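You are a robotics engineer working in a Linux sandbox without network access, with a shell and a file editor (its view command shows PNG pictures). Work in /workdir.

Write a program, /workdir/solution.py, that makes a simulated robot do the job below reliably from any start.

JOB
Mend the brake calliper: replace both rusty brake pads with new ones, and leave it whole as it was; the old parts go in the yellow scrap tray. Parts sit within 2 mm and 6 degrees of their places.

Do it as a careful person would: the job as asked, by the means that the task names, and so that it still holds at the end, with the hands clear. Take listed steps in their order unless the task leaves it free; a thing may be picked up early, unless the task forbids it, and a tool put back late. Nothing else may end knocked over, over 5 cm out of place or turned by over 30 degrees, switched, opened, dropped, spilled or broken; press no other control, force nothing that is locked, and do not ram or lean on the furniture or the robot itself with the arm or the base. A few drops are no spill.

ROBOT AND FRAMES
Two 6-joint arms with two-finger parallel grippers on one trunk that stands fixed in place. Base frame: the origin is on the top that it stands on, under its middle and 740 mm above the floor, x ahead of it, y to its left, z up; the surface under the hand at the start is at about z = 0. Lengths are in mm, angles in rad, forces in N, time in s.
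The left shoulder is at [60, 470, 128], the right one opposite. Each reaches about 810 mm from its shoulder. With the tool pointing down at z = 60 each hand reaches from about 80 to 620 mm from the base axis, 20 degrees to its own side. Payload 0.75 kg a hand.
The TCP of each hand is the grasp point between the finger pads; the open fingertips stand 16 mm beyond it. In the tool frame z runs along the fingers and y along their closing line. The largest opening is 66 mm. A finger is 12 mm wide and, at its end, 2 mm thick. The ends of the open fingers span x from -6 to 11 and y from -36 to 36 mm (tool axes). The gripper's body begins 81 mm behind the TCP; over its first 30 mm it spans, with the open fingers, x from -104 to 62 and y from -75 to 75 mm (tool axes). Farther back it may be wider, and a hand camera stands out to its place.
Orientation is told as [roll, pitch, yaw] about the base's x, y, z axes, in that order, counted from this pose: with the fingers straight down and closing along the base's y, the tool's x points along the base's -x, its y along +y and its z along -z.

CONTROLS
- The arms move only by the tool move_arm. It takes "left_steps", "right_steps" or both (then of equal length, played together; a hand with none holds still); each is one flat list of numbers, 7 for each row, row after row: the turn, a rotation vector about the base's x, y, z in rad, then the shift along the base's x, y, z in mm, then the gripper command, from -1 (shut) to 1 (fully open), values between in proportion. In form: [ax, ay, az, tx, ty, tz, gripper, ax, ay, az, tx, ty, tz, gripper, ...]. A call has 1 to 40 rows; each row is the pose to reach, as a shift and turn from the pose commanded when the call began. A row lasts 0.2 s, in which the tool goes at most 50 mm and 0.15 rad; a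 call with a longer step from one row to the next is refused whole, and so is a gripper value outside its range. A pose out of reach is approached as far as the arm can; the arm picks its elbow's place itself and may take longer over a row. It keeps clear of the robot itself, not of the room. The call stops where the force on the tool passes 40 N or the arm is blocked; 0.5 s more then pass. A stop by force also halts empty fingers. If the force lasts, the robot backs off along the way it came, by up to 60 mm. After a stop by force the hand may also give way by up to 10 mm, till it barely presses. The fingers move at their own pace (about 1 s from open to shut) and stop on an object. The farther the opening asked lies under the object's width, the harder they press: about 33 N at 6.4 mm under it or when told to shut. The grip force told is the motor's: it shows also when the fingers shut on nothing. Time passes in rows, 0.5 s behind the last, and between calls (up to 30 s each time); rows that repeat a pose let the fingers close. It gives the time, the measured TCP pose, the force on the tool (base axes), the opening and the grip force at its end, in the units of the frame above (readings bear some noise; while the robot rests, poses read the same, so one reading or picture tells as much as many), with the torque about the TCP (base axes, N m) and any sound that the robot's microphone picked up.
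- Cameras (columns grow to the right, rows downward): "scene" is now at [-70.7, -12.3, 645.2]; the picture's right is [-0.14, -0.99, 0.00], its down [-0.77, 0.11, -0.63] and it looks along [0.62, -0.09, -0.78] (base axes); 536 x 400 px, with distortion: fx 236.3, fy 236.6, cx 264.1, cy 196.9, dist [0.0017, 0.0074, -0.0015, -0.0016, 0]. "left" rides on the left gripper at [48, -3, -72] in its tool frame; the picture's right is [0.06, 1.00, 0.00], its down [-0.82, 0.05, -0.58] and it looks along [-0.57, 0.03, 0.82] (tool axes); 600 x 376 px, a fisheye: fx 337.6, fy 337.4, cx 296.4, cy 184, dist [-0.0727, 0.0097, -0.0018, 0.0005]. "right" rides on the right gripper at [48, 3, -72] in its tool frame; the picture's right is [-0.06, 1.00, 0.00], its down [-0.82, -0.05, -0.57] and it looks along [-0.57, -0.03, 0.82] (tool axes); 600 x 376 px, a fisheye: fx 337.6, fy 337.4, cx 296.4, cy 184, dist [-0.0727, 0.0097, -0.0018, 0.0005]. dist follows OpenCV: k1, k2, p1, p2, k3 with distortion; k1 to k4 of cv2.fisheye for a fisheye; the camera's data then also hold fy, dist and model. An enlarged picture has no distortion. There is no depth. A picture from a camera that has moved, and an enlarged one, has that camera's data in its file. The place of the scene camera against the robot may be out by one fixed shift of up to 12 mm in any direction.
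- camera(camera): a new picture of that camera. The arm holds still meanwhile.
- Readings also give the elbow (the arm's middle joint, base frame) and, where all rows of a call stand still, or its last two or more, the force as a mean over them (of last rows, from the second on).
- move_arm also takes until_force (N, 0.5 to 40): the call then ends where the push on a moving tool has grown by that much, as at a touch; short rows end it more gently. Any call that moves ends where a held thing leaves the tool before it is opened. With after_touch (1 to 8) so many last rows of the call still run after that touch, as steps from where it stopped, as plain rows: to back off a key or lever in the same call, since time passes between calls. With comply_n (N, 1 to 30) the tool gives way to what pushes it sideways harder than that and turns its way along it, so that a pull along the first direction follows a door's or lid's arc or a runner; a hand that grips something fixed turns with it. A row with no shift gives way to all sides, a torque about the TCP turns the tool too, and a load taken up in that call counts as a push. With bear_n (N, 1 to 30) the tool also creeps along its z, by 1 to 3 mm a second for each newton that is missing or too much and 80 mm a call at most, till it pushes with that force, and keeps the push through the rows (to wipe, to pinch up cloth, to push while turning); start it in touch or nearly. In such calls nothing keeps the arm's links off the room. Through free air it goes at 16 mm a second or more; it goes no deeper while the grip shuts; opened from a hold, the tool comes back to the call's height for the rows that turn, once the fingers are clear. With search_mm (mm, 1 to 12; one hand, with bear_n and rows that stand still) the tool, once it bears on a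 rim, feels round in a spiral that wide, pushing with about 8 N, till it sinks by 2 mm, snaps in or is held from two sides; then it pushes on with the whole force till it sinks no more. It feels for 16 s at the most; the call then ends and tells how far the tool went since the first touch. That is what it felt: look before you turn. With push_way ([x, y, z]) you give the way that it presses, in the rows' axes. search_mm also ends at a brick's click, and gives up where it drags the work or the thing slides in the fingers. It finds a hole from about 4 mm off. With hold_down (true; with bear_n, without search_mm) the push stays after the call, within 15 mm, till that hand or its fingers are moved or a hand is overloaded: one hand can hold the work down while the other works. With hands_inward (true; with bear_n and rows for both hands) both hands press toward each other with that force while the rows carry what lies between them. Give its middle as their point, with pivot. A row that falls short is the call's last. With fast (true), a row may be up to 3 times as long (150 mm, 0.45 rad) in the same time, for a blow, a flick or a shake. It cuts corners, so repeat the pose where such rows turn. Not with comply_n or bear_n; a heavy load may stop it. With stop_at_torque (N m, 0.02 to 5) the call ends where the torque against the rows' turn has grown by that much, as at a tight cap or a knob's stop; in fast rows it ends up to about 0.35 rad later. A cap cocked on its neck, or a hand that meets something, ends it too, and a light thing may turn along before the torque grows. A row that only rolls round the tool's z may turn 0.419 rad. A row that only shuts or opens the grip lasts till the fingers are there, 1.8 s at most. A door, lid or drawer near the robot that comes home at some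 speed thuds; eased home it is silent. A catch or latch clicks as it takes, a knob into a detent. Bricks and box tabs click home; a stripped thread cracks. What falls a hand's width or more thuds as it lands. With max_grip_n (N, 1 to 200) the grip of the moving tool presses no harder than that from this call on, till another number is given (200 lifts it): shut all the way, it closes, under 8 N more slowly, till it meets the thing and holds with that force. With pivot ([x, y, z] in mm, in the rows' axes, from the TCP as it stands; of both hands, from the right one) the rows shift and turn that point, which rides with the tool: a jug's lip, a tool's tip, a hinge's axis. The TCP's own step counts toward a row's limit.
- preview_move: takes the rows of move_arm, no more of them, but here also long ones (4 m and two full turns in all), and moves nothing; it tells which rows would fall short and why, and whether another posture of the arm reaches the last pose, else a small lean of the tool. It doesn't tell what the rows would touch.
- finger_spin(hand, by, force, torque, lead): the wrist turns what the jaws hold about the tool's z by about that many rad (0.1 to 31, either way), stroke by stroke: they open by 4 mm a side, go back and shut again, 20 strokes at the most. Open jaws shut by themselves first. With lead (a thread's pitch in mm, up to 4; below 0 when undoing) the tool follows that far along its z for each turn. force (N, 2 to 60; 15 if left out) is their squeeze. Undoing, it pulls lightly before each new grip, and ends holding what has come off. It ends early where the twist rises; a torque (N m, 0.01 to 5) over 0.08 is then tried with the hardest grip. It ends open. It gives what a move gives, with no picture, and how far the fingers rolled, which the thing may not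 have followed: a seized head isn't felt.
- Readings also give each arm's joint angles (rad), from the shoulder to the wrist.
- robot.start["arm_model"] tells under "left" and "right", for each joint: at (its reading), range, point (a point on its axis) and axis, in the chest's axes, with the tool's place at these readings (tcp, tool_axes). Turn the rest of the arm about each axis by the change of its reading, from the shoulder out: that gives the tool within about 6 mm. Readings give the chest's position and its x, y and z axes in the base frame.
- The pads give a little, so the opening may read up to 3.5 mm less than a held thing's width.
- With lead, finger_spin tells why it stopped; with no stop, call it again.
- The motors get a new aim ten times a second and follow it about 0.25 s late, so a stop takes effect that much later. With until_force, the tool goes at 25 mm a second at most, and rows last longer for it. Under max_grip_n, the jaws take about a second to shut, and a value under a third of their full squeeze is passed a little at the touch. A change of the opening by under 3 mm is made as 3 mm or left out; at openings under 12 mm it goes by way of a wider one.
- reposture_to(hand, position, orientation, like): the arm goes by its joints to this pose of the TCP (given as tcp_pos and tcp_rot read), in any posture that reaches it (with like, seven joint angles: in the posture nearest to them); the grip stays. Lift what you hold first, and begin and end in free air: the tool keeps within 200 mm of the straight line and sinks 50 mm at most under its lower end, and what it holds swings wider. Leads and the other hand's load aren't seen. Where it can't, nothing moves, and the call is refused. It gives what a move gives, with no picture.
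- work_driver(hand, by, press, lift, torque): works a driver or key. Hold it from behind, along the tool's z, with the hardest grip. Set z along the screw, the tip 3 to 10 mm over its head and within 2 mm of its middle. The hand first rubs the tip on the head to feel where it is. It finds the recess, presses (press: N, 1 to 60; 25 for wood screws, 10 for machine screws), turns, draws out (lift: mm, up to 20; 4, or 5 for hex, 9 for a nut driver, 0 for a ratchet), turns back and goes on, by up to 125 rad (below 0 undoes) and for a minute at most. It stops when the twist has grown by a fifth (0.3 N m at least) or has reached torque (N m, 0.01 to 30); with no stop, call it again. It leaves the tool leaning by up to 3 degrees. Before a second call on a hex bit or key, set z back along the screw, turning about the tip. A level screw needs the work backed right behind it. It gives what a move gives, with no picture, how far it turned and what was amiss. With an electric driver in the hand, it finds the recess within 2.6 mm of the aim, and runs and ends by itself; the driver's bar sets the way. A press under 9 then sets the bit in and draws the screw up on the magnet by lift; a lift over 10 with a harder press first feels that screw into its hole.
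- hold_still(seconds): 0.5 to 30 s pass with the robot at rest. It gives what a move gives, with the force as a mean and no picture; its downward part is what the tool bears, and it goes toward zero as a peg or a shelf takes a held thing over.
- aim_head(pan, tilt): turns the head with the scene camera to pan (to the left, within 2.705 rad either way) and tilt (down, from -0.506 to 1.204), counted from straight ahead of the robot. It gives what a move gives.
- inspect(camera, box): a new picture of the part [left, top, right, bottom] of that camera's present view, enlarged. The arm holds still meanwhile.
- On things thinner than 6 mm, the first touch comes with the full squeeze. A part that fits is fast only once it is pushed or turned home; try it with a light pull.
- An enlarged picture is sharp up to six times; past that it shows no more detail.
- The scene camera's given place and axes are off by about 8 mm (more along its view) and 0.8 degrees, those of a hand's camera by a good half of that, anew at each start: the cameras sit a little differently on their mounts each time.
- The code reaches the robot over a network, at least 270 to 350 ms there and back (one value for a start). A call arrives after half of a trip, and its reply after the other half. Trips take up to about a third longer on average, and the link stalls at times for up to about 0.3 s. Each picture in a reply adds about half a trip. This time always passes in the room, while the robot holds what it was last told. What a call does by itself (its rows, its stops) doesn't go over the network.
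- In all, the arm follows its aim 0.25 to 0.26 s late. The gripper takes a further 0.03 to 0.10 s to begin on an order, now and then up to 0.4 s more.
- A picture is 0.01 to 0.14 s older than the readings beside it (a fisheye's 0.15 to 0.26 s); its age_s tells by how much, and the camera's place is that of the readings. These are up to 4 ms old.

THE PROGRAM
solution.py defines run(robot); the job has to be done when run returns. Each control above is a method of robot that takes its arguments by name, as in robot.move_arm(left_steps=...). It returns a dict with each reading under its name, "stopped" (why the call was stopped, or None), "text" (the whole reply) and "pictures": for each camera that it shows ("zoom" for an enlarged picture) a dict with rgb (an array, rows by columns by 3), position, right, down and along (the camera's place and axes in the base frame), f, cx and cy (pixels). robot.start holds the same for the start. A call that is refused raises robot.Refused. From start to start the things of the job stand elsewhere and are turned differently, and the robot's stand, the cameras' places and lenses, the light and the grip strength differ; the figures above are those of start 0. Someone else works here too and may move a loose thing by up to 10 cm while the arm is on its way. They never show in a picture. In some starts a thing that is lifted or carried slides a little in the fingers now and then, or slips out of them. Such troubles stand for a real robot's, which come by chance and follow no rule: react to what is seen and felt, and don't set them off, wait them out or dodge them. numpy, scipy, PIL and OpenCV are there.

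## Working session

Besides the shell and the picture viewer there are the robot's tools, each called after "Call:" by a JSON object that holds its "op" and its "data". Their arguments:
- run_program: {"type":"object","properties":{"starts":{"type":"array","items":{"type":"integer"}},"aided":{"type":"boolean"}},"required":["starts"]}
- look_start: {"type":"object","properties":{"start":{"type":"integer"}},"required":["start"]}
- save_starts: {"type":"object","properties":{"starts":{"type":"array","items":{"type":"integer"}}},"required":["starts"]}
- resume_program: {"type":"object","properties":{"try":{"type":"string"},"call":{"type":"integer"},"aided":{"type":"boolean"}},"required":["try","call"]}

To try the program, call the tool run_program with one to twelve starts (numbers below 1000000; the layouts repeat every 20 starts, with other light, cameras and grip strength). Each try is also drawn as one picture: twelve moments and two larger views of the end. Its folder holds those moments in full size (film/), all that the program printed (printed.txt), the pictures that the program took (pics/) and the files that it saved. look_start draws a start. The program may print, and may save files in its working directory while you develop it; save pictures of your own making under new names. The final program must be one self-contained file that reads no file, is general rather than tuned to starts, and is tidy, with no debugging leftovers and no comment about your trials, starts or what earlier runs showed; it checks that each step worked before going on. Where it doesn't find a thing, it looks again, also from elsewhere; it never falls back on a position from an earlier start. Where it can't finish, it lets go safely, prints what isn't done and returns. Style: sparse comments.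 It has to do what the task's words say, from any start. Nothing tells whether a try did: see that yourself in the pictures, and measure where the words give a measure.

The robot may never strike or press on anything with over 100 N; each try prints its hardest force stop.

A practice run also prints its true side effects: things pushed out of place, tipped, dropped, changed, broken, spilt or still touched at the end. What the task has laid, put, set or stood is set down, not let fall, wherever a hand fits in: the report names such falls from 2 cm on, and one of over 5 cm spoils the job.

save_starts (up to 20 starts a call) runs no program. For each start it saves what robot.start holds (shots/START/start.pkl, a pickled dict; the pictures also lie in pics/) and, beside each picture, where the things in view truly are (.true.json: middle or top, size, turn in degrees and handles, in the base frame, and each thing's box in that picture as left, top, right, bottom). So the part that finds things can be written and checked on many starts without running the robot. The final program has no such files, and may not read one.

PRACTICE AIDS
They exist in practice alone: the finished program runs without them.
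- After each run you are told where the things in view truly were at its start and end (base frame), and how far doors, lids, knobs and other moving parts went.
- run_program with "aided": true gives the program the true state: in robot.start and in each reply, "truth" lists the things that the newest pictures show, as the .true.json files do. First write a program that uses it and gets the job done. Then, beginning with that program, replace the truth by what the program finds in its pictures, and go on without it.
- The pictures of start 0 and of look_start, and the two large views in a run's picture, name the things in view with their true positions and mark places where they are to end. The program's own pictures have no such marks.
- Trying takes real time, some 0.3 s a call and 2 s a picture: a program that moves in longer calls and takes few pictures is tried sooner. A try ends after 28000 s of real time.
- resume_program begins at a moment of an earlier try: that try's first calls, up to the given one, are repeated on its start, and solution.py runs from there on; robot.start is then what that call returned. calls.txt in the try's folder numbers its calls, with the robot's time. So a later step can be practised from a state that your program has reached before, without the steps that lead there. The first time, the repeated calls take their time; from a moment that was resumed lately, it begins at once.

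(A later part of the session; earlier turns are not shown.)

```bash
cd /workdir && ls && wc -l src/*.py && cat src/60_job.py
```

```text
dev
pics
runs
shots
solution.py
src
src_v1
src_v2
start0
  138 src/10_geometry.py
   70 src/20_models.py
  248 src/30_vision.py
  201 src/40_arm.py
  164 src/50_bench.py
  524 src/60_job.py
 1345 total
# ---------------------------------------------------------------- the job

CLEAR, SINK = 140, 4


def raised(pose, height):
    return shift(Z * height) @ pose


def level(pose, point, axis, facing=None):
    """A level frame at a part's point, with that axis of the part; its y is turned to the side `facing`."""
    T = shift(apply(pose, point)) @ turn(Z * (np.arctan2(pose[1, axis], pose[0, axis]) - axis * np.pi / 2))
    return T if facing is None or T[:3, 1] @ facing > 0 else T @ HALF_TURN


def reachable(arm, places, holds):
    holds = [hold for hold in holds if all(arm.reaches(T @ hold) for T in places)]
    if not holds:
        raise Trouble(f'the work is out of the {arm.side} hand\'s reach')
    return holds


def leaning(*degrees):
    return [upright(lean) for lean in rad(degrees)]


def near(A, B, distance, angle):
    """Compares two poses of a pad at its middle."""
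    error = offset(A @ shift(NEW_PAD.middle), B @ shift(NEW_PAD.middle))
    return norm(error[:3]) < distance and norm(error[3:]) < angle


class Job(Bench):
    def station(self, arm, x, y, z):
        """A level frame that turns the arm's camera to its own side."""
        return shift(x, y, z) @ turn(Z * np.pi * (arm is self.left))

    def park(self, arm, aside=0):
        self.fly(arm, self.station(arm, 230, (430 + aside) * arm.outward, 200) @ upright())

    def choose(self, arm):
        for other in self.arms:
            if other is not arm and other.pose[1, 3] * other.outward < 370:
                self.park(other)
        return arm

    def fly(self, arm, goal):
        here, q = arm.pose, arm.posture(goal)
        way = [raised(T, max(CLEAR - T[2, 3], 0)) for T in (here, goal)]
        if q is not None and abs(q[5] - arm.q[5]) > 2:
            # The wrist may have to roll the long way round.
            way.insert(1, frame(arm.forward((q + arm.q) / 2)[0][:3, :3], (way[0] + way[1])[:3, 3] / 2))
        far = norm(offset(here, goal)[:2]) > 25 or norm(offset(here, goal)[5]) > 0.5
        arm.move(*[T for T in way if far and not any(np.allclose(T, end) for end in (here, goal))], goal)

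    # -- looking

    def hover(self, arm, place, distance):
        """Bring the hand's camera over a place; False if it can't get there."""
        T = self.station(arm, *place)
        views = [T @ hold @ shift(0.3 * distance, 0, -distance) for hold in leaning(0, 10, 20)]
        view = next(filter(arm.reaches, views), None)
        if view is not None:
            arm.grip = arm.grip if self.carried(arm) else 1.0
            self.fly(self.choose(arm), view)
        return view is not None

    def viewpoints(self):
        yield self.head
        for arm in self.arms:
            self.park(arm)
        yield self.head
        for arm in self.arms:
            for y in (200, 0, 350):
                if self.hover(arm, (230, y * arm.outward, 0), 260):
                    yield arm

    def find(self, fixture):
        if not fixture.known and not any(self.spot(eye, fixture) for eye in self.viewpoints()):
            raise Trouble(f'the {fixture.name} was not found')

    def hiding_places(self, part):
        last = apply(part.last, part.body.middle) * [1, 1, 0]
        yield last
        for arm in self.arms:
            self.park(arm)
        pic = self.head.look(last + box(-200, 200, -200, 200, 0, 0))
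        places = traces(pic, part.colour, self.scene(pic))
        yield from sorted(places[:8], key=lambda place: norm(place - last))[:4]
        yield from (last + 110 * way for way in (X, Y, -Y, -X))

    def locate(self, arm, part):
        """Look for a part that is not where it was, with either hand; False if it isn't seen."""
        if part.known:
            return True
        for place in self.hiding_places(part):
            for eye in (arm, *(other for other in self.arms if other is not arm)):
                if self.hover(eye, place, 150) and self.make_out(eye, part, place):
                    return True
        return False

    def make_out(self, arm, part, place):
        pic, pose = arm.look(place + box(-70, 70, -70, 70, 0, 60)), None
        for fixture in self.fixtures:
            if fixture.known and norm(fixture.pose[:2, 3] - place[:2]) < 90:
                self.track(arm, pic, fixture)
        if part is self.pin and self.threaded(part.last):
            pose = self.measure(pic, part, part.last, [self.calliper.pose @ PIN_SEAT])
        pose = self.sight(pic, part, place) if pose is None else pose
        if pose is not None:
            part.put(self.support(part, pose), pose)
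        return part.known

    def support(self, part, pose):
        """The fixture in which a part at this pose sits, if any."""
        if part is self.pin:
            return self.calliper if self.threaded(pose) else None
        if self.tray.known and np.all(np.abs(apply(inv(self.tray.pose) @ pose, part.body.points)) < (68, 90, 65)):
            return self.tray
        for fixture, slots in ((self.calliper, PAD_SEATS), (self.stand, STAND_SLOTS)):
            if fixture.known and any(near(pose, fixture.pose @ slot, 6, 0.3) for slot in slots):
                return fixture
        return None

    def check_part(self, arm, part, pic=None):
        pin, guesses = part is self.pin, []
        if pin:
            guesses += [part.pose @ turn(Y * np.pi / 6)]
        if part.on is arm:
            swings = (0.3, -0.3, 0.6, -0.6, 0.9, -0.9, 1.2, -1.2, 1.5, -1.5)
            guesses += [arm.pose @ T @ part.at for T in (shift(0, 0, -5), *(turn(Y * a) for a in swings))]
        if pic is None or pin:
            pic = arm.look(part.corners())
        pose = self.measure(pic, part, part.pose, guesses)
        if pose is None:
            raise Lost(part)
        if pin and self.threaded(part.pose):
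            # Depth is poorly seen on the head alone, but the holes let the pin only slide and roll.
            eye, axis = pic.pose[:3, 3], part.pose[:3, 1]
            ways = np.c_[axis, eye - apply(pose, HEAD)]
            slid = np.linalg.lstsq(ways, eye - apply(part.pose, HEAD), rcond=None)[0][0]
            pose = part.pose @ shift(0, slid, 0) @ turn(Y * rotvec(inv(part.pose) @ pose)[1])
        if pin and part.on is not self.calliper:
            # The head looks the same every sixth of a turn.
            up = (-arm.pose[:3, 2] if part.on is arm else Z) @ pose[:3, :3]
            roll = np.arctan2(-up[0], up[2]) - np.pi / 12 * self.roll_side()
            pose = pose @ turn(Y * -np.pi / 3 * np.round(roll * 3 / np.pi))
        part.put(part.on, pose)

    def observe(self, arm, fixture, *parts):
        pic = arm.look(np.vstack([t.corners() for t in (fixture, *parts) if t]))
        if fixture and not self.track(arm, pic, fixture):
            raise Lost(fixture)
        for part in parts:
            self.check_part(arm, part, pic)

    # -- handling

    def line_up(self, arm, goal, fixture, *parts, within=0.8, point=(0, 0, 0), speed=30):
        for _ in range(6):
            arm.settle(goal(), within, point, speed)
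            self.observe(arm, fixture, *parts)
            if norm(apply(goal(), point) - apply(arm.pose, point)) < 1.5 * within:
                return
        raise Trouble(f'the {arm.side} hand could not be lined up')

    def grasp(self, arm, part, goal, width):
        fixture = part.on
        arm.grip = (width + (13 if fixture else 10)) / 33 - 1
        self.fly(self.choose(arm), raised(goal(), 50))
        self.line_up(arm, lambda: raised(goal(), 50), fixture, part, within=6)
        self.line_up(arm, lambda: raised(goal(), 22), fixture, part, within=1.5, speed=10)
        self.line_up(arm, lambda: raised(goal(), 0 if fixture else 2 * SINK), fixture, part, speed=5)
        if not fixture:
            arm.press(goal, -Z, 3, step=3)
        pose = part.pose
        arm.open(0)
        if abs(arm.opening - width) > max(3, width / 4):
            raise Trouble(f'the {part.name} was not gripped')
        part.put(arm, pose)
        self.observe(arm, fixture, part)

    def lift(self, arm, part, height):
        top = raised(arm.pose, height)
        if arm.press(lambda: top, Z, 14, step=10) > 5:
            raise Trouble(f'the {part.name} does not come out')

    def release(self, arm, part, fixture, rise):
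        pose = part.pose
        arm.open(arm.opening + 12)
        part.put(fixture, pose)
        arm.move(raised(arm.pose, rise), speed=10)

    def lay(self, arm, part, fixture, spot):
        """Set the held part down on spot(), as flat as the hand's lean allows."""
        def goal(height, hold):
            T = spot() @ hold @ part.at
            toppled = T[:2, 3] + 25 * unit(T[:2, 2])
            return shift(spot()[:3, 3] - np.r_[toppled, apply(T, part.body.points)[:, 2].min() - height]) @ spot() @ hold
        holds = reachable(arm, [raised(spot(), height) for height in (10, 50)], leaning(10, 20, 30, 0, -10))
        hold = min(holds, key=lambda hold: apply(goal(0, hold) @ part.at, part.body.middle)[2])
        self.fly(arm, goal(70, hold))
        self.line_up(arm, lambda: goal(70, hold), fixture, part, within=8)
        self.line_up(arm, lambda: goal(15, hold), fixture, part, within=3, speed=15)
        arm.press(lambda: goal(0 if fixture else -10, hold), -Z, 2, step=4)
        self.release(arm, part, fixture, 50)
        part.lose()

    # -- parts that have fallen

    def free_spot(self, arm, part):
        places = self.calliper.pose[:3, 3] * (1, 1, 0) + [(x, y * arm.outward, 0) for y in range(0, 340, 30)
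                                                          for x in range(20, -150, -30)]
        spots = [self.station(arm, *place) for place in places if place[0] > 120]
        spots = [T for T in spots if all(arm.reaches(raised(T, 30) @ hold) for hold in leaning(0, 20))]
        return max(spots, key=lambda spot: min(55, *(body.gap(apply(inv(T) @ spot, [5 * Z]))
                                                     for body, T in self.obstacles(part))))

    def lay_aside(self, arm, part):
        spot = self.free_spot(arm, part)
        self.lay(self.choose(arm), part, None, lambda: spot)

    def pick_up(self, arm, part):
        """Take a stray part, by its ear or head if the fingers have room there."""
        def goal(grip, side, hold):
            pose, (point, across, _) = part.pose, grips[grip]
            x = side * unit(np.cross(pose[:3, 1], Z) if part is self.pin else pose[:3, :3] @ across)
            y = unit(np.cross(Z, x))
            return frame(np.c_[x, y, np.cross(x, y)], apply(pose, point)) @ hold

        def merit(option):
            grip, T = option[0], goal(*option)
            beyond = apply(T, hands[grip].points)[:, 0].max() - back
            room = min(self.room(hands[grip], raised(T, height), part) for height in (3, 20))
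            return min(room, 1.5) - (grip > 0) - 1.2 * part.tried.count(grip) - 0.03 * max(beyond, 0)

        def feasible(option):
            T = goal(*option)
            return T[2, 2] < -0.75 and T[:3, 0] @ end > -0.45 and all(arm.reaches(raised(T, h)) for h in (0, 60))

        # The hand's camera has to be at the end that has the head or the ear.
        grips, end = (PIN_GRIPS, -part.pose[:3, 1]) if part is self.pin else (PAD_GRIPS, part.pose[:3, 2])
        hands = [hand_model(width + 10) for *_, width in grips]
        back = max(t.corners()[:, 0].max() for t in self.fixtures if t.known) + 70
        holds = [turn(Z * yaw) @ hold for yaw in (0, -0.2, 0.2) for hold in leaning(12, 0, 25, -12)]
        options = [(grip, side, hold) for grip in range(len(grips)) for hold in holds for side in (1, -1)]
        options = list(filter(feasible, options))
        if not options:
            raise Trouble(f'the {part.name} is out of reach')
        option = max(options, key=merit)
        part.tried.append(option[0])
        self.grasp(arm, part, lambda: raised(goal(*option), -SINK), grips[option[0]][2])
        part.tried.clear()
        self.lift(arm, part, 56)

    def straighten(self, arm, pad, seat):
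        """Swing a pad upright between the fingers: hook its lower edge under the housing and wipe it up the side."""
        def hold_at(flipped):
            over = level(self.calliper.pose @ seat, EAR, 0, -Y if flipped else Y)
            return reachable(arm, [over, raised(over, 61)], leaning(10, 15, 20, 25, 30, 0, -10, -20, -30))[0]

        def goal(y, z, swing=0):
            T = hold @ turn(Y * swing) @ pad.at
            edge = apply(T, pad.body.points[pad.body.points[:, 2] < 3]).max(0)
            return self.calliper.pose @ shift(-T[0, 3], y - edge[1], z - edge[2]) @ hold

        hold, up = hold_at(False), hold_at((upright() @ pad.at)[0, 0] * seat[0, 0] < 0)[2, :3]
        swing = np.arctan2(np.cross(pad.at[:3, 2], up)[1], pad.at[:3, 2] @ up)
        if swing < 0:
            return
        self.fly(self.choose(arm), goal(-40, 80))
        self.line_up(arm, lambda: goal(-40, 80), self.calliper, pad, within=4)
        self.line_up(arm, lambda: goal(-32, 28), self.calliper, pad, within=1.2, speed=8)
        hooked = goal(-21.5, 28)
        arm.move(hooked, raised(hooked, max(52 - hooked[2, 3], 0)), goal(-25, 50, swing), speed=2.5)
        pad.at = turn(Y * swing) @ pad.at
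        arm.move(shift(-Y * 10) @ arm.pose, shift(0, -14, 50) @ arm.pose, speed=8)
        self.observe(arm, self.calliper, pad)

    def retrieve(self, arm, part, seat):
        """See that a part sits in a fixture, or else is held so that it can be brought to its seat."""
        def by_handle():
            return norm(apply(part.at, HEAD if part is self.pin else EAR)) < 12

        def fit_to_go():
            hand = self.calliper.pose @ seat @ inv(part.at)
            reached = all(arm.posture(raised(hand, height), 0.02) is not None for height in (0, 60))
            return by_handle() and hand[2, 2] < -0.77 and reached

        for _ in range(4):
            if part.on is arm and part is not self.pin and by_handle() and not fit_to_go():
                self.straighten(arm, part, seat)
            if part.on is arm and not fit_to_go():
                self.lay_aside(arm, part)
            if not self.locate(arm, part):
                raise Trouble(f'the {part.name} was not found')
            if part.on:
                return
            self.pick_up(arm, part)
        raise Trouble(f'the {part.name} could not be picked up')

    # -- the pin

    def pin_out(self):
        return -(inv(self.calliper.pose @ PIN_SEAT) @ self.pin.pose)[1, 3]

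    def threaded(self, pose):
        T = inv(self.calliper.pose @ PIN_SEAT) @ pose
        x, y, z = apply(T, POINT)
        return y > 2 and np.hypot(x, z) < 6 and T[1, 1] > 0.9

    def pin_goal(self, out):
        return self.calliper.pose @ PIN_SEAT @ shift(0, -out, 0) @ inv(self.pin.at)

    def slide_pin(self, out, limit):
        way = self.calliper.pose[:3, 1] * np.sign(self.pin_out() - out)
        return self.right.press(lambda: self.pin_goal(out), way, limit, lambda: self.check_part(self.right, self.pin),
                                until='snap')

    def roll_side(self):
        """The way that the pin is let tip onto a flat: the hand has to lean the other way to put it back."""
        return 1 if self.calliper.pose[0, 3] > 220 else -1

    def remove_pin(self):
        arm, pin = self.choose(self.right), self.pin
        self.find(self.rest)
        if not self.locate(arm, pin):
            raise Trouble('the pad pin was not found')
        if pin.on is self.calliper:
            def head():
                return raised(level(self.calliper.pose @ PIN_SEAT, HEAD - Y * self.pin_out(), 1), -4.5)
            places = head(), raised(head(), 65), self.rest.pose @ PIN_ON_REST
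            hold = reachable(arm, places, leaning(10, 5, 15, 20, 25))[0]
            self.grasp(arm, pin, lambda: head() @ hold, 12)
            if self.slide_pin(56, 34) > 4:
                raise Trouble('the pin does not come out')
            self.observe(arm, self.calliper, pin)
        if pin.on is not arm:
            return

        def goal(height):
            return raised(self.rest.pose @ PIN_ON_REST @ turn(Y * 0.1 * self.roll_side()) @ inv(pin.at), height)
        self.fly(self.choose(arm), shift(Y * 20) @ goal(70))
        self.observe(arm, self.rest, pin)
        self.line_up(arm, lambda: goal(30), self.rest, pin, within=4, speed=20)
        self.line_up(arm, lambda: goal(6), self.rest, pin, within=1.2, speed=6)
        arm.press(lambda: goal(0), -Z, 3, step=3)
        self.release(arm, pin, self.rest, 30)
        pin.at = pin.at @ shift(2.8 * self.roll_side(), 0, -0.7) @ turn(Y * (np.pi / 6 - 0.1) * self.roll_side())
        self.observe(arm, self.rest, pin)

    def fit_pin(self):
        arm, pin = self.right, self.pin
        self.find(self.rest)
        self.retrieve(self.choose(arm), pin, PIN_SEAT)
        if pin.on is self.rest:
            def head():
                return raised(level(pin.pose, HEAD, 1), -3.2)
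            seat = self.calliper.pose @ PIN_SEAT @ inv(pin.pose) @ head()
            hold = reachable(arm, [seat, raised(seat, 65), head()], leaning(10, 5, 15, 20, 25))[0]
            self.grasp(arm, pin, lambda: head() @ hold, 12)
            arm.move(raised(arm.pose, 20), speed=8)
        if pin.on is arm:
            self.fly(self.choose(arm), raised(self.pin_goal(64), 20))
            for out, within in ((60, 2), (51, 0.6)):
                self.line_up(arm, lambda: self.pin_goal(out), self.calliper, pin, within=within,
                             point=apply(pin.at, POINT), speed=8)
            if self.slide_pin(32, 8) > 2:
                raise Trouble('the pin does not enter its hole')
            self.observe(arm, self.calliper, pin)
            self.slide_pin(-2.5, 32)
            self.observe(arm, self.calliper, pin)
            self.release(arm, pin, self.calliper, 30)
            self.observe(arm, self.calliper, pin)
        if self.pin_out() > 1:
            self.push_pin()
        if self.pin_out() > 1.5:
            raise Trouble('the pin is not home')

    def push_pin(self):
        """Press on the pin's head with the side of the shut fingers."""
        arm = self.right

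        def behind(out):
            return self.calliper.pose @ PIN_SEAT @ shift(0, -22 - out, -4)
        hold = reachable(arm, [behind(0), raised(behind(0), 30)], leaning(20, 15, 25, 10))[0]
        arm.grip = -1.0
        self.fly(arm, raised(behind(self.pin_out() + 6), 25) @ hold)
        for up, within in ((25, 2), (0, 1)):
            self.line_up(arm, lambda: raised(behind(self.pin_out() + 6), up) @ hold, self.calliper, within=within)
        arm.press(lambda: behind(-4) @ hold, self.calliper.pose[:3, 1], 32)
        out = max(-(inv(behind(0)) @ arm.pose)[1, 3], 0)
        self.pin.at = shift(Y * (self.pin_out() - out)) @ self.pin.at
        arm.move(behind(out + 8) @ hold, speed=4)
        arm.grip = -0.2
        arm.move(raised(behind(out - 10), 30) @ hold, speed=10)
        self.observe(arm, self.calliper, self.pin)

    # -- the pads

    def seated(self, pad, seat, within=2):
        return pad.known and near(pad.pose, self.calliper.pose @ seat, within, rad(5))

    def draw_pad(self, arm, pad, *places):
        def ear():
            return raised(level(pad.pose, EAR, 0, -arm.outward * Y), -SINK)
        fixture = pad.on
        hold = reachable(arm, [ear(), raised(ear(), 65), *places], leaning(10, 15, 20, 25, 30))[0]
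        self.grasp(arm, pad, lambda: ear() @ hold, 20)
        self.lift(arm, pad, 25 if fixture is self.stand else 56)
        self.observe(arm, fixture, pad)

    def scrap(self, pad):
        arm, tray = self.left, self.tray
        self.find(tray)
        if not self.locate(arm, pad) or pad.on is tray:
            return
        if pad.on is None:
            self.pick_up(arm, pad)
        elif pad.on is not arm:
            self.draw_pad(arm, pad)
        taken = [apply(other.pose, other.body.middle)[1] for other in self.carried(tray)]
        y = 30 if taken and taken[0] > tray.pose[1, 3] else -30
        self.lay(self.choose(arm), pad, tray, lambda: level(tray.pose, (0, 0, 4), 0, -Y) @ shift(0, y, 0))
        if self.locate(arm, pad) and pad.on is not tray:
            raise Trouble('the rusty pad is not in the tray')

    def fit_pad(self, seat):
        arm, flip = self.right, seat @ inv(PAD_SEATS[0])
        self.find(self.stand)
        done = [pad for pad in self.new if pad.on is self.calliper and any(self.seated(pad, T) for T in PAD_SEATS)]
        if any(self.seated(pad, seat) for pad in done):
            return
        pad = max((pad for pad in self.new if pad not in done),
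                  key=lambda pad: pad.pose[:3, 1] @ flip[:3, 1] if pad.on is self.stand else 2 + (pad.on is arm))
        self.retrieve(arm, pad, seat)
        if pad.on is not arm:
            self.draw_pad(arm, pad, raised(level(self.calliper.pose @ seat, EAR, 0, Y), 61))
            self.retrieve(arm, pad, seat)

        def goal(y, z):
            return self.calliper.pose @ flip @ shift(0, y, z) @ inv(pad.at)
        self.fly(self.choose(arm), goal(-9, 100))
        for y, z, within in ((-9, 100, 2.5), (-10.5, 71, 0.8)):
            self.line_up(arm, lambda: goal(y, z), self.calliper, pad, within=within, point=pad.at[:3, 3], speed=6)
        arm.press(lambda: goal(-10.6, 38.5), -Z, 11)
        self.observe(arm, self.calliper, pad)
        if self.seated(pad, seat, 3):
            self.release(arm, pad, self.calliper, 30)
            self.observe(arm, self.calliper, pad)
        if pad.on is arm or not self.seated(pad, seat):
            raise Trouble('the new pad does not go into its seat')

    # -- the whole

    def recover(self, trouble):
        """Note what has been lost, and bring the hands up clear of the work."""
        for arm in self.arms:
            arm.read(self.robot.hold_still(seconds=1))
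            for part in self.carried(arm):
                if arm.opening < 2:
                    part.lose()
            if self.pin.on is arm and self.threaded(self.pin.pose):
                if self.pin_out() < 24 or self.slide_pin(58, 12) > 6:
                    self.release(arm, self.pin, self.calliper, 30)
            if not self.carried(arm) and arm.grip < -0.9:
                arm.open(arm.opening + 12)
            if arm.pose[2, 3] < CLEAR:
                arm.move(raised(arm.pose, CLEAR - arm.pose[2, 3]), speed=8)
        thing = getattr(trouble, 'thing', None)
        if thing and thing.known and thing is not self.calliper and thing.on not in self.arms:
            thing.lose()

    def persist(self, step, *args):
        trouble = None
        for _ in range(6):
            try:
                if trouble:
                    self.recover(trouble)
                return step(*args)
            except (Trouble, self.robot.Refused) as error:
                trouble = error
        raise Trouble(trouble)

    def prepare(self):
        for arm in self.arms:
            arm.grip = 0.0
            for aside in (0, 50, -50):
                self.park(arm, aside)
                if arm.calibrate(arm.look(apply(arm.pose, box(-15, 15, -35, 35, -20, 10)))):
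                    break
        for fixture in self.fixtures:
            self.find(fixture)

    def mend(self):
        self.persist(self.prepare)
        self.persist(self.remove_pin)
        for pad in self.old[::-1]:
            self.persist(self.scrap, pad)
        for seat in PAD_SEATS[::-1]:
            self.persist(self.fit_pad, seat)
        self.persist(self.fit_pin)

    def withdraw(self):
        for arm in self.arms:
            for part in self.carried(arm):
                self.lay_aside(arm, part)
            self.park(arm)

    def undone(self):
        pads = all(any(pad.on is self.calliper and self.seated(pad, T) for pad in self.new) for T in PAD_SEATS)
        pin = pads and self.pin.on is self.calliper and self.pin_out() < 1.5
        return [text for text, done in (('rusty pads into the scrap tray', all(pad.on is self.tray for pad in self.old)),
                                        ('new pads into the calliper', pads), ('pin back home', pin)) if not done]


def run(robot):
    job = Job(robot)
    for stage in (job.mend, lambda: job.persist(job.withdraw)):
        try:
            stage()
        except Trouble as trouble:
            print('Gave up:', trouble)
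    print('Not done: ' + ', '.join(job.undone()) if job.undone() else 'Done.')
```

```bash
cd /workdir && cat src/40_arm.py src/50_bench.py
```

```text
# ---------------------------------------------------------------- arms

TIP = shift(3.5, 0, 16)
DOWN = frame(np.diag([-1.0, 1, -1]))
DEAD_BAND = np.array([4.5, 8.5, 6.8, 0.7, 0.7, 3.5]) / 1000
STIFFNESS = np.array([65, 200, 270, 80, 100, 12]) * 1000.0  # N mm / rad


class Trouble(Exception):
    pass


class Lost(Trouble):
    def __init__(self, thing):
        super().__init__(f'the {thing.name} is not where it was')
        self.thing = thing


def upright(lean=0.0):
    """Fingers down and closing along x, the hand leaning towards its camera on the -y side."""
    return turn(X * lean) @ turn(Z * np.pi / 2) @ DOWN


class Head:
    """The head camera; `at` is the error of its place, as learnt from the hands' pictures."""

    def __init__(self, robot):
        self.robot, self.lens, self.at = robot, Picture(robot.start['pictures']['scene']), np.eye(4)
        self.tint = self.lens.tint()

    def look(self, points=None):
        points = points if points is None else apply(inv(self.at @ self.lens.pose), points)
        pic = shoot(self.robot, 'scene', self.lens, self.tint, points)
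        pic.pose = self.at @ pic.pose
        return pic


class Arm:
    """Poses are those of the fingertips, corrected by the joint offsets learnt from the pictures."""

    def __init__(self, robot, side):
        self.robot, self.side, start = robot, side, robot.start
        model = start['arm_model'][side]
        chest = frame(np.transpose(start['chest axes']), start['chest position'])
        self.joints = [k for k, axis in enumerate(model['axis']) if np.any(axis)]
        self.zero, self.limits, points, axes = (np.array(model[key], float)[self.joints]
                                                for key in ('at', 'range', 'point', 'axis'))
        self.points, self.axes = apply(chest, points), unit(axes @ chest[:3, :3].T)
        self.tool = chest @ frame(Rotation.from_matrix(np.transpose(model['tool_axes'])).as_matrix(), model['tcp'])
        self.bias, self.lag, self.strain, self.grip = np.zeros(6), np.zeros(6), np.zeros(6), 1.0
        self.read(start)
        self.lens = Picture(start['pictures'][side])
        self.tint = self.lens.tint()
        self.stated_mount = self.mount = inv(self.forward(self.q)[0]) @ self.lens.pose
        self.outward = 1 if side == 'left' else -1
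        self.calibrate(self.lens)

    def forward(self, q):
        T, axes, points = np.eye(4), [], []
        for axis, point, R in zip(self.axes, self.points,
                                  Rotation.from_rotvec(self.axes * (q - self.zero)[:, None]).as_matrix()):
            axes.append(T[:3, :3] @ axis)
            points.append(apply(T, point))
            T = T @ frame(R, point - R @ point)
        T = T @ self.tool @ TIP
        return T, np.c_[np.cross(axes, T[:3, 3] - points), axes].T

    def solve(self, goal, q):
        for _ in range(60):
            T, J = self.forward(q)
            step = np.linalg.lstsq(J, offset(T, goal), rcond=None)[0]
            q = q + step * min(1, 0.3 / max(np.abs(step).max(), 1e-9))
            if np.abs(step).max() < 1e-6:
                return q
        return None

    def posture(self, goal, margin=0.08):
        """Joint angles for a pose, or None if it is out of easy reach."""
        wrist = apply(goal, [0, 0, -216]) - self.points[1]
        waist = np.arctan2(wrist[1], wrist[0])
        roll = (waist - heading(goal @ DOWN) + np.pi) % (2 * np.pi) - np.pi
        q = self.solve(goal, np.array([-self.outward * waist, 0.3, 1.2, 0, 1.6, -self.outward * roll]))
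        if q is None or q[2] < 0.4 or abs(q[3]) > 1.5 or q[4] < 0.35:
            return None
        return q if np.all((q > self.limits[:, 0] + margin) & (q < self.limits[:, 1] - margin)) else None

    def reaches(self, goal):
        """True if the pose can be reached, with some lean to spare either way."""
        return all(self.posture(goal @ turn(Y * error)) is not None for error in (-0.07, 0.07))

    def read(self, reply):
        def value(name):
            return reply[f'{self.side}_{name}']
        tcp = frame(Rotation.from_euler('xyz', value('tcp_rot')).as_matrix(), value('tcp_pos')) @ DOWN
        rough = np.array(value('joint angles'))[self.joints]
        fine = self.solve(tcp @ TIP, rough)
        self.q = rough if fine is None else fine
        self.opening, self.force = value('grip_width'), np.array(value('wrist_force'))
        self.heard = str(reply.get('heard', ''))

    @property
    def pose(self):
        return self.forward(self.q + self.bias)[0]

    def send(self, poses, lags, learn):
        origin = self.forward(self.q + self.lag)[0] @ inv(TIP)
        rows = [np.r_[np.roll(offset(origin, self.forward(q + lag)[0] @ inv(TIP)), 3), self.grip]
                for q, lag in zip(poses, lags)]
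        reply = self.robot.move_arm(**{self.side + '_steps': np.ravel(rows).tolist()})
        self.read(reply)
        if reply['stopped']:
            self.lag, self.strain = np.zeros(6), np.zeros(6)
            raise Trouble(reply['stopped'])
        self.lag = lags[-1] + poses[-1] - self.q
        self.lag += learn * (np.clip(self.lag, -DEAD_BAND, DEAD_BAND) - self.lag)

    def move(self, *goals, speed=30, eager=1.0, push=None):
        """Straight lines through the goals. Each joint's command leads by its friction and its share of the push."""
        here, q, lag, poses, lags = self.pose, self.q, self.lag, [], []
        slack = np.clip(lag - self.strain, -DEAD_BAND, DEAD_BAND)
        strain = np.zeros(6) if push is None else push @ self.forward(q)[1][:3] / STIFFNESS
        for goal in goals:
            d = offset(here, goal)
            count = int(max(norm(d[:3]) / speed, norm(d[3:]) / 0.09, np.abs(slack + strain - lag).max() / 0.025)) + 1
            for k in range(1, count + 1):
                ahead = self.solve(nudge(here, d * k / count), q + self.bias)
                if ahead is None:
                    raise Trouble(f'the {self.side} hand cannot reach {goal[:3, 3].round()}')
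                step, q = ahead - self.bias - q, ahead - self.bias
                slack = slack + (np.sign(step) * DEAD_BAND - slack) * eager * np.minimum(np.abs(step) / 0.002, 1)
                lag = lag + np.clip(slack + strain - lag, -0.04, 0.04)
                poses.append(q)
                lags.append(lag)
            here = goal
        self.strain = strain
        # A miss in free air is sag, and is made up for from then on; after a short move it is partly scatter.
        learn = 0 if push is not None else 1 if np.abs(q - self.q).max() > 0.15 else 0.6
        for k in range(0, len(poses), 40):
            self.send(poses[k:k + 40], lags[k:k + 40], learn)

    def settle(self, goal, within=0.8, point=(0, 0, 0), speed=30):
        """Move until `point` of the hand is within so many mm of where the goal puts it."""
        for attempt in range(12):
            error = norm(apply(goal, point) - apply(self.pose, point))
            if error < within * (1 + attempt / 12) and norm(offset(self.pose, goal)[3:]) < within / 50:
                return
            if attempt and (self.force[2] > 14 or norm(self.force) > 27):
                raise Trouble(f'the {self.side} hand met something')
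            self.move(goal, speed=speed, eager=max(1 - 0.2 * attempt, 0.4))

    def press(self, goal, way, limit, watch=None, step=5, until=None):
        """Advance along a line to goal(), pushing harder while held back. Returns the distance that is left."""
        def left():
            return (goal()[:3, 3] - self.pose[:3, 3]) @ way

        force, before, trim = 0.0, left(), np.zeros(3)
        for _ in range(40):
            if before < 0.5 or force > limit or self.force @ way < -32:
                break
            aim = shift(way * (step - before)) @ goal()
            self.move(shift(trim) @ aim, speed=1.7, push=way * force)
            miss = (aim - self.pose)[:3, 3]
            trim = np.clip(trim + 0.4 * (miss - way * (miss @ way)), -2.5, 2.5)
            if until and until in self.heard:
                break
            if watch and force > 7:
                watch()
            force, before = max(force + 0.8 * (step - before + left()), 0), left()
            if before < 4:
                limit = min(limit, force + 5)
        self.move(self.pose, push=np.zeros(3))
        return left()

    def open(self, width):
        self.grip = min(width / 33 - 1, 1)
        self.read(self.robot.move_arm(**{self.side + '_steps': ([0.0] * 6 + [self.grip]) * 2}))

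    def camera(self, bias):
        return self.forward(self.q + bias)[0] @ self.mount

    def look(self, points=None):
        points = points if points is None else apply(inv(self.camera(self.bias)), points)
        pic = shoot(self.robot, self.side, self.lens, self.tint, points)
        pic.aim = inv(self.forward(self.q)[0] @ self.stated_mount) @ pic.pose
        pic.pose = self.camera(self.bias) @ pic.aim
        return pic

    def calibrate(self, pic):
        """Find the camera's true place on the hand from its view of the fingertips; True once two views agree."""
        tips, stated = finger_model(self.opening, BLACK), inv(self.stated_mount @ pic.aim)
        fits = []
        for scale in (0.9, 1, 1.1):
            T = shift(apply(stated, tips.middle) * (scale - 1)) @ stated
            T = search(pic, tips, T, reach=14)[0]
            T = frame(stated[:3, :3], apply(T, tips.middle) - stated[:3, :3] @ tips.middle)
            fits.append(fit(pic, tips, T, (), (4, 2.5, 1.5, 0.8, 0.5), (10, 0.004), guess=stated))
        T, share, _ = max(fits, key=lambda f: f[1])
        before, self.mount = self.mount, inv(pic.aim @ T)
        return share > 0.55 and norm(offset(before, self.mount)[:3]) < 2.5


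# ---------------------------------------------------------------- what is where

class Thing:
    def __init__(self, name, body, colour, on=None, at=None):
        self.name, self.body, self.colour, self.on, self.at = name, body, colour, on, at
        self.last, self.tried = None, []

    @property
    def known(self):
        return self.on.known if isinstance(self.on, Thing) else self.at is not None

    @property
    def pose(self):
        return self.at if self.on is None else self.on.pose @ self.at

    def put(self, on, pose):
        self.on, self.at = on, pose if on is None else inv(on.pose) @ pose

    def lose(self):
        self.last, self.on, self.at = self.pose, None, None

    def corners(self):
        return apply(self.pose, self.body.corners)


class Bench:
    """Keeps the things' places and the arms' joint offsets in one Kalman filter."""

    def __init__(self, robot):
        self.robot, self.head = robot, Head(robot)
        self.left, self.right = self.arms = Arm(robot, 'left'), Arm(robot, 'right')
        self.tray, self.calliper = Thing('scrap tray', TRAY, YELLOW), Thing('calliper', CALLIPER, GOLD)
        self.stand, self.rest = Thing('pad stand', STAND, WOOD), Thing('pin rest', REST, WOOD)
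        self.pin = Thing('pad pin', PIN, STEEL, self.calliper, PIN_SEAT)
        self.old = [Thing('rusty pad', OLD_PAD, RUST, self.calliper, T) for T in PAD_SEATS]
        self.new = [Thing('new pad', NEW_PAD, RED, self.stand, T) for T in STAND_SLOTS]
        self.fixtures, self.parts = [self.tray, self.calliper, self.stand, self.rest], [self.pin, *self.old, *self.new]
        self.slots = {item: slice(6 * k, 6 * k + 6) for k, item in enumerate([*self.arms, self.head, *self.fixtures])}
        self.covariance = np.diag(np.r_[np.tile(rad([1, 1, 1, 2.5, 2.5, 2.5]), 2), 15, 15, np.zeros(28)] ** 2)
        self.last_seen_from = {arm: arm.q for arm in self.arms}

    def carried(self, holder):
        return [part for part in self.parts if part.on is holder]

    def scene(self, pic, without=()):
        bodies = [(t.body, t.pose) for t in self.fixtures + self.parts if t.known and t not in without]
        bodies += [(finger_model(arm.opening, MASK), arm.pose) for arm in self.arms]
        return [(body, inv(pic.pose) @ pose) for body, pose in bodies]

    def obstacles(self, part):
        return [(t.body, t.pose) for t in self.fixtures + self.parts if t.known and t is not part]

    def room(self, hand, pose, part):
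        """How far a hand model keeps off the bench and all on it but the part."""
        return min(min(body.gap(apply(inv(T) @ pose, hand.points)), hand.gap(apply(inv(pose) @ T, body.points[::5])))
                   for body, T in [(BENCH, np.eye(4)), *self.obstacles(part)])

    def whole(self, thing):
        """What to look for: the stand is sought together with its pads."""
        parts = self.carried(thing) if thing is self.stand else []
        solids = [(apply(t.at, points), colour) for t in parts for points, colour in t.body.shape]
        return [thing, *parts], Body(thing.body.shape + solids) if parts else thing.body

    def place(self, thing, pose, by_head=False):
        """Start afresh with a fixture; a place from the head camera shares that camera's error."""
        thing.put(None, pose)
        k, head, C = self.slots[thing], self.slots[self.head], self.covariance
        C[k] = C[head] * by_head
        C[:, k] = C[:, head] * by_head
        C[k, k] += np.diag([6 if by_head else 30] * 2 + [1.5, 0.002, 0.002, 0.15]) ** 2

    def spot(self, eye, thing):
        """Search a camera's view for a fixture."""
        (group, body), overview = self.whole(thing), eye.look()
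        others = self.scene(overview, group)
        found = [search_level(overview, body, pose, rad(np.arange(0, 360, 30)), others)
                 for pose in blobs(overview, body, thing.colour, others)]
        for _, pose in sorted(found, key=lambda f: -f[0])[:3]:
            pic = eye.look(apply(pose, body.middle + 1.6 * (body.corners - body.middle)))
            others, fits = self.scene(pic, group), []
            for quarter in range(4):
                score, T = search_level(pic, body, pose, rad(np.arange(-40, 41, 10) + 90 * quarter), others, 14)
                T, share, _ = fit(pic, body, inv(pic.pose) @ T, others, (8, 6, 4, 2.5, 1.5), (15, 0.05))
                fits.append((share + score, share, T))
            _, share, T = max(fits, key=lambda f: f[0])
            if share > 0.55:
                middle = on_level(pic, apply(T, body.middle), body.middle[2])
                self.place(thing, shift(middle) @ turn(Z * heading(pic.pose @ T)) @ shift(-body.middle), eye is self.head)
                return True
        return False

    def update(self, arm, pic, thing, seen, noise):
        a, t = self.slots[arm], self.slots[thing]
        self.covariance[a, a] += np.diag((0.006 * (arm.q - self.last_seen_from[arm])) ** 2 + 0.001 ** 2)
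        self.last_seen_from[arm] = arm.q

        def miss(x):
            expected = inv(arm.camera(arm.bias + x[a]) @ pic.aim) @ nudge(thing.pose, x[t])
            return offset(np.eye(4), inv(expected @ centred) @ seen @ centred)

        centred = shift(self.whole(thing)[1].middle)
        x, noise = np.zeros(len(self.covariance)), 4 * noise + np.diag(np.repeat([0.2, 0.003], 3) ** 2)
        for _ in range(2):
            r, H = miss(x), np.zeros((6, len(x)))
            for k in np.r_[a, t]:
                H[:, k] = (r - miss(x + 1e-5 * np.eye(len(x))[k])) / 1e-5
            gain = self.covariance @ H.T @ inv(H @ self.covariance @ H.T + noise)
            x = gain @ (r + H @ x)
        self.covariance -= gain @ H @ self.covariance
        for item, k in self.slots.items():
            if isinstance(item, Arm):
                item.bias = item.bias + x[k]
            elif item.at is not None:
                item.at = nudge(item.at, x[k])
        pic.pose = arm.camera(arm.bias) @ pic.aim

    def track(self, arm, pic, thing):
        """Refit a fixture in a hand's picture; False if it isn't about where it was."""
        group, body = self.whole(thing)
        others, expected = self.scene(pic, group), inv(pic.pose) @ thing.pose
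        T, share, noise = fit(pic, body, expected, others, (3, 2, 1.2, 0.7, 0.5), (5, 0.04))
        if share < 0.6:
            wide = search(pic, body, expected, others, 25)[0]
            wide = fit(pic, body, wide, others, (10, 7, 5, 3, 2, 1.2, 0.7, 0.5), (15, 0.08))
            T, share, noise = max((T, share, noise), (wide[0], wide[1] - 0.03, wide[2]), key=lambda f: f[1])
        if share < (0.38 if thing is self.calliper else 0.48):
            return False
        if thing is not self.calliper and norm(offset(expected, T)[:3]) > 4:
            self.place(thing, thing.pose)
        self.update(arm, pic, thing, T, noise)
        return True

    def measure(self, pic, part, pose, guesses):
        """The refitted pose of a pad or the pin, from where it was or else from the guesses."""
        others, expected = self.scene(pic, [part, self.tray]), inv(pic.pose) @ pose
        sight, best = unit(apply(expected, part.body.middle)), (expected, 0.0)
        for depth in (0, -3, 3) if part is self.pin else (0,):
            T, share, _ = fit(pic, part.body, shift(sight * depth) @ expected, others, (3, 2, 1.2, 0.7, 0.5), (3, 0.05))
            best = max(best, (T, share - 0.01 * abs(depth)), key=lambda f: f[1])
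        for guess in (pose, *guesses):
            if best[1] < 0.6:
                T = search(pic, part.body, inv(pic.pose) @ guess, others, 12, steps=17)[0]
                T, share, _ = fit(pic, part.body, T, others, (6, 4, 3, 2, 1.2, 0.7, 0.5), (8, 0.2))
                best = max(best, (T, share - 0.1), key=lambda f: f[1])
        still = part is not self.pin and norm(offset(expected, best[0])[:3]) < 2
        return pic.pose @ best[0] if best[1] > (0.32 if still else 0.42) else None

    def sight(self, pic, part, place):
        """The pose of a part that lies anyhow near a place, or None."""
        if part is self.pin:
            step, spread, tilts = 10, (4, 0.1), [turn(X * a) @ turn(Y * np.pi / 6) for a in (-0.05, -0.5, 0.3)]
        else:
            step, spread, tilts = 20, (15, 0.3), [turn(X * a) for a in rad([90, -90, 50, -50, 125, -125, 0])]
        attitudes = [turn(Z * yaw) @ T @ shift(-part.body.middle) for yaw in rad(np.arange(0, 360, step)) for T in tilts]
        others, fits = self.scene(pic, [part, self.tray]), [(0, 0, None)]
        for trace in [p for p in traces(pic, part.colour, others) if norm((p - place)[:2]) < 110][:3]:
            found = [search(pic, part.body, inv(pic.pose) @ shift(trace) @ T, others, 30, 32, 25) for T in attitudes]
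            for T, _ in sorted(found, key=lambda f: -f[1])[:16]:
                T, share, _ = fit(pic, part.body, T, others, (8, 6, 4, 3, 2, 1.2, 0.7, 0.5), spread)
                fits.append((share + search(pic, part.body, T, others, 1, steps=3)[1], share, pic.pose @ T))
        score, share, pose = max(fits, key=lambda f: f[0])
        return pose if share > 0.42 and score > 0.7 else None
```

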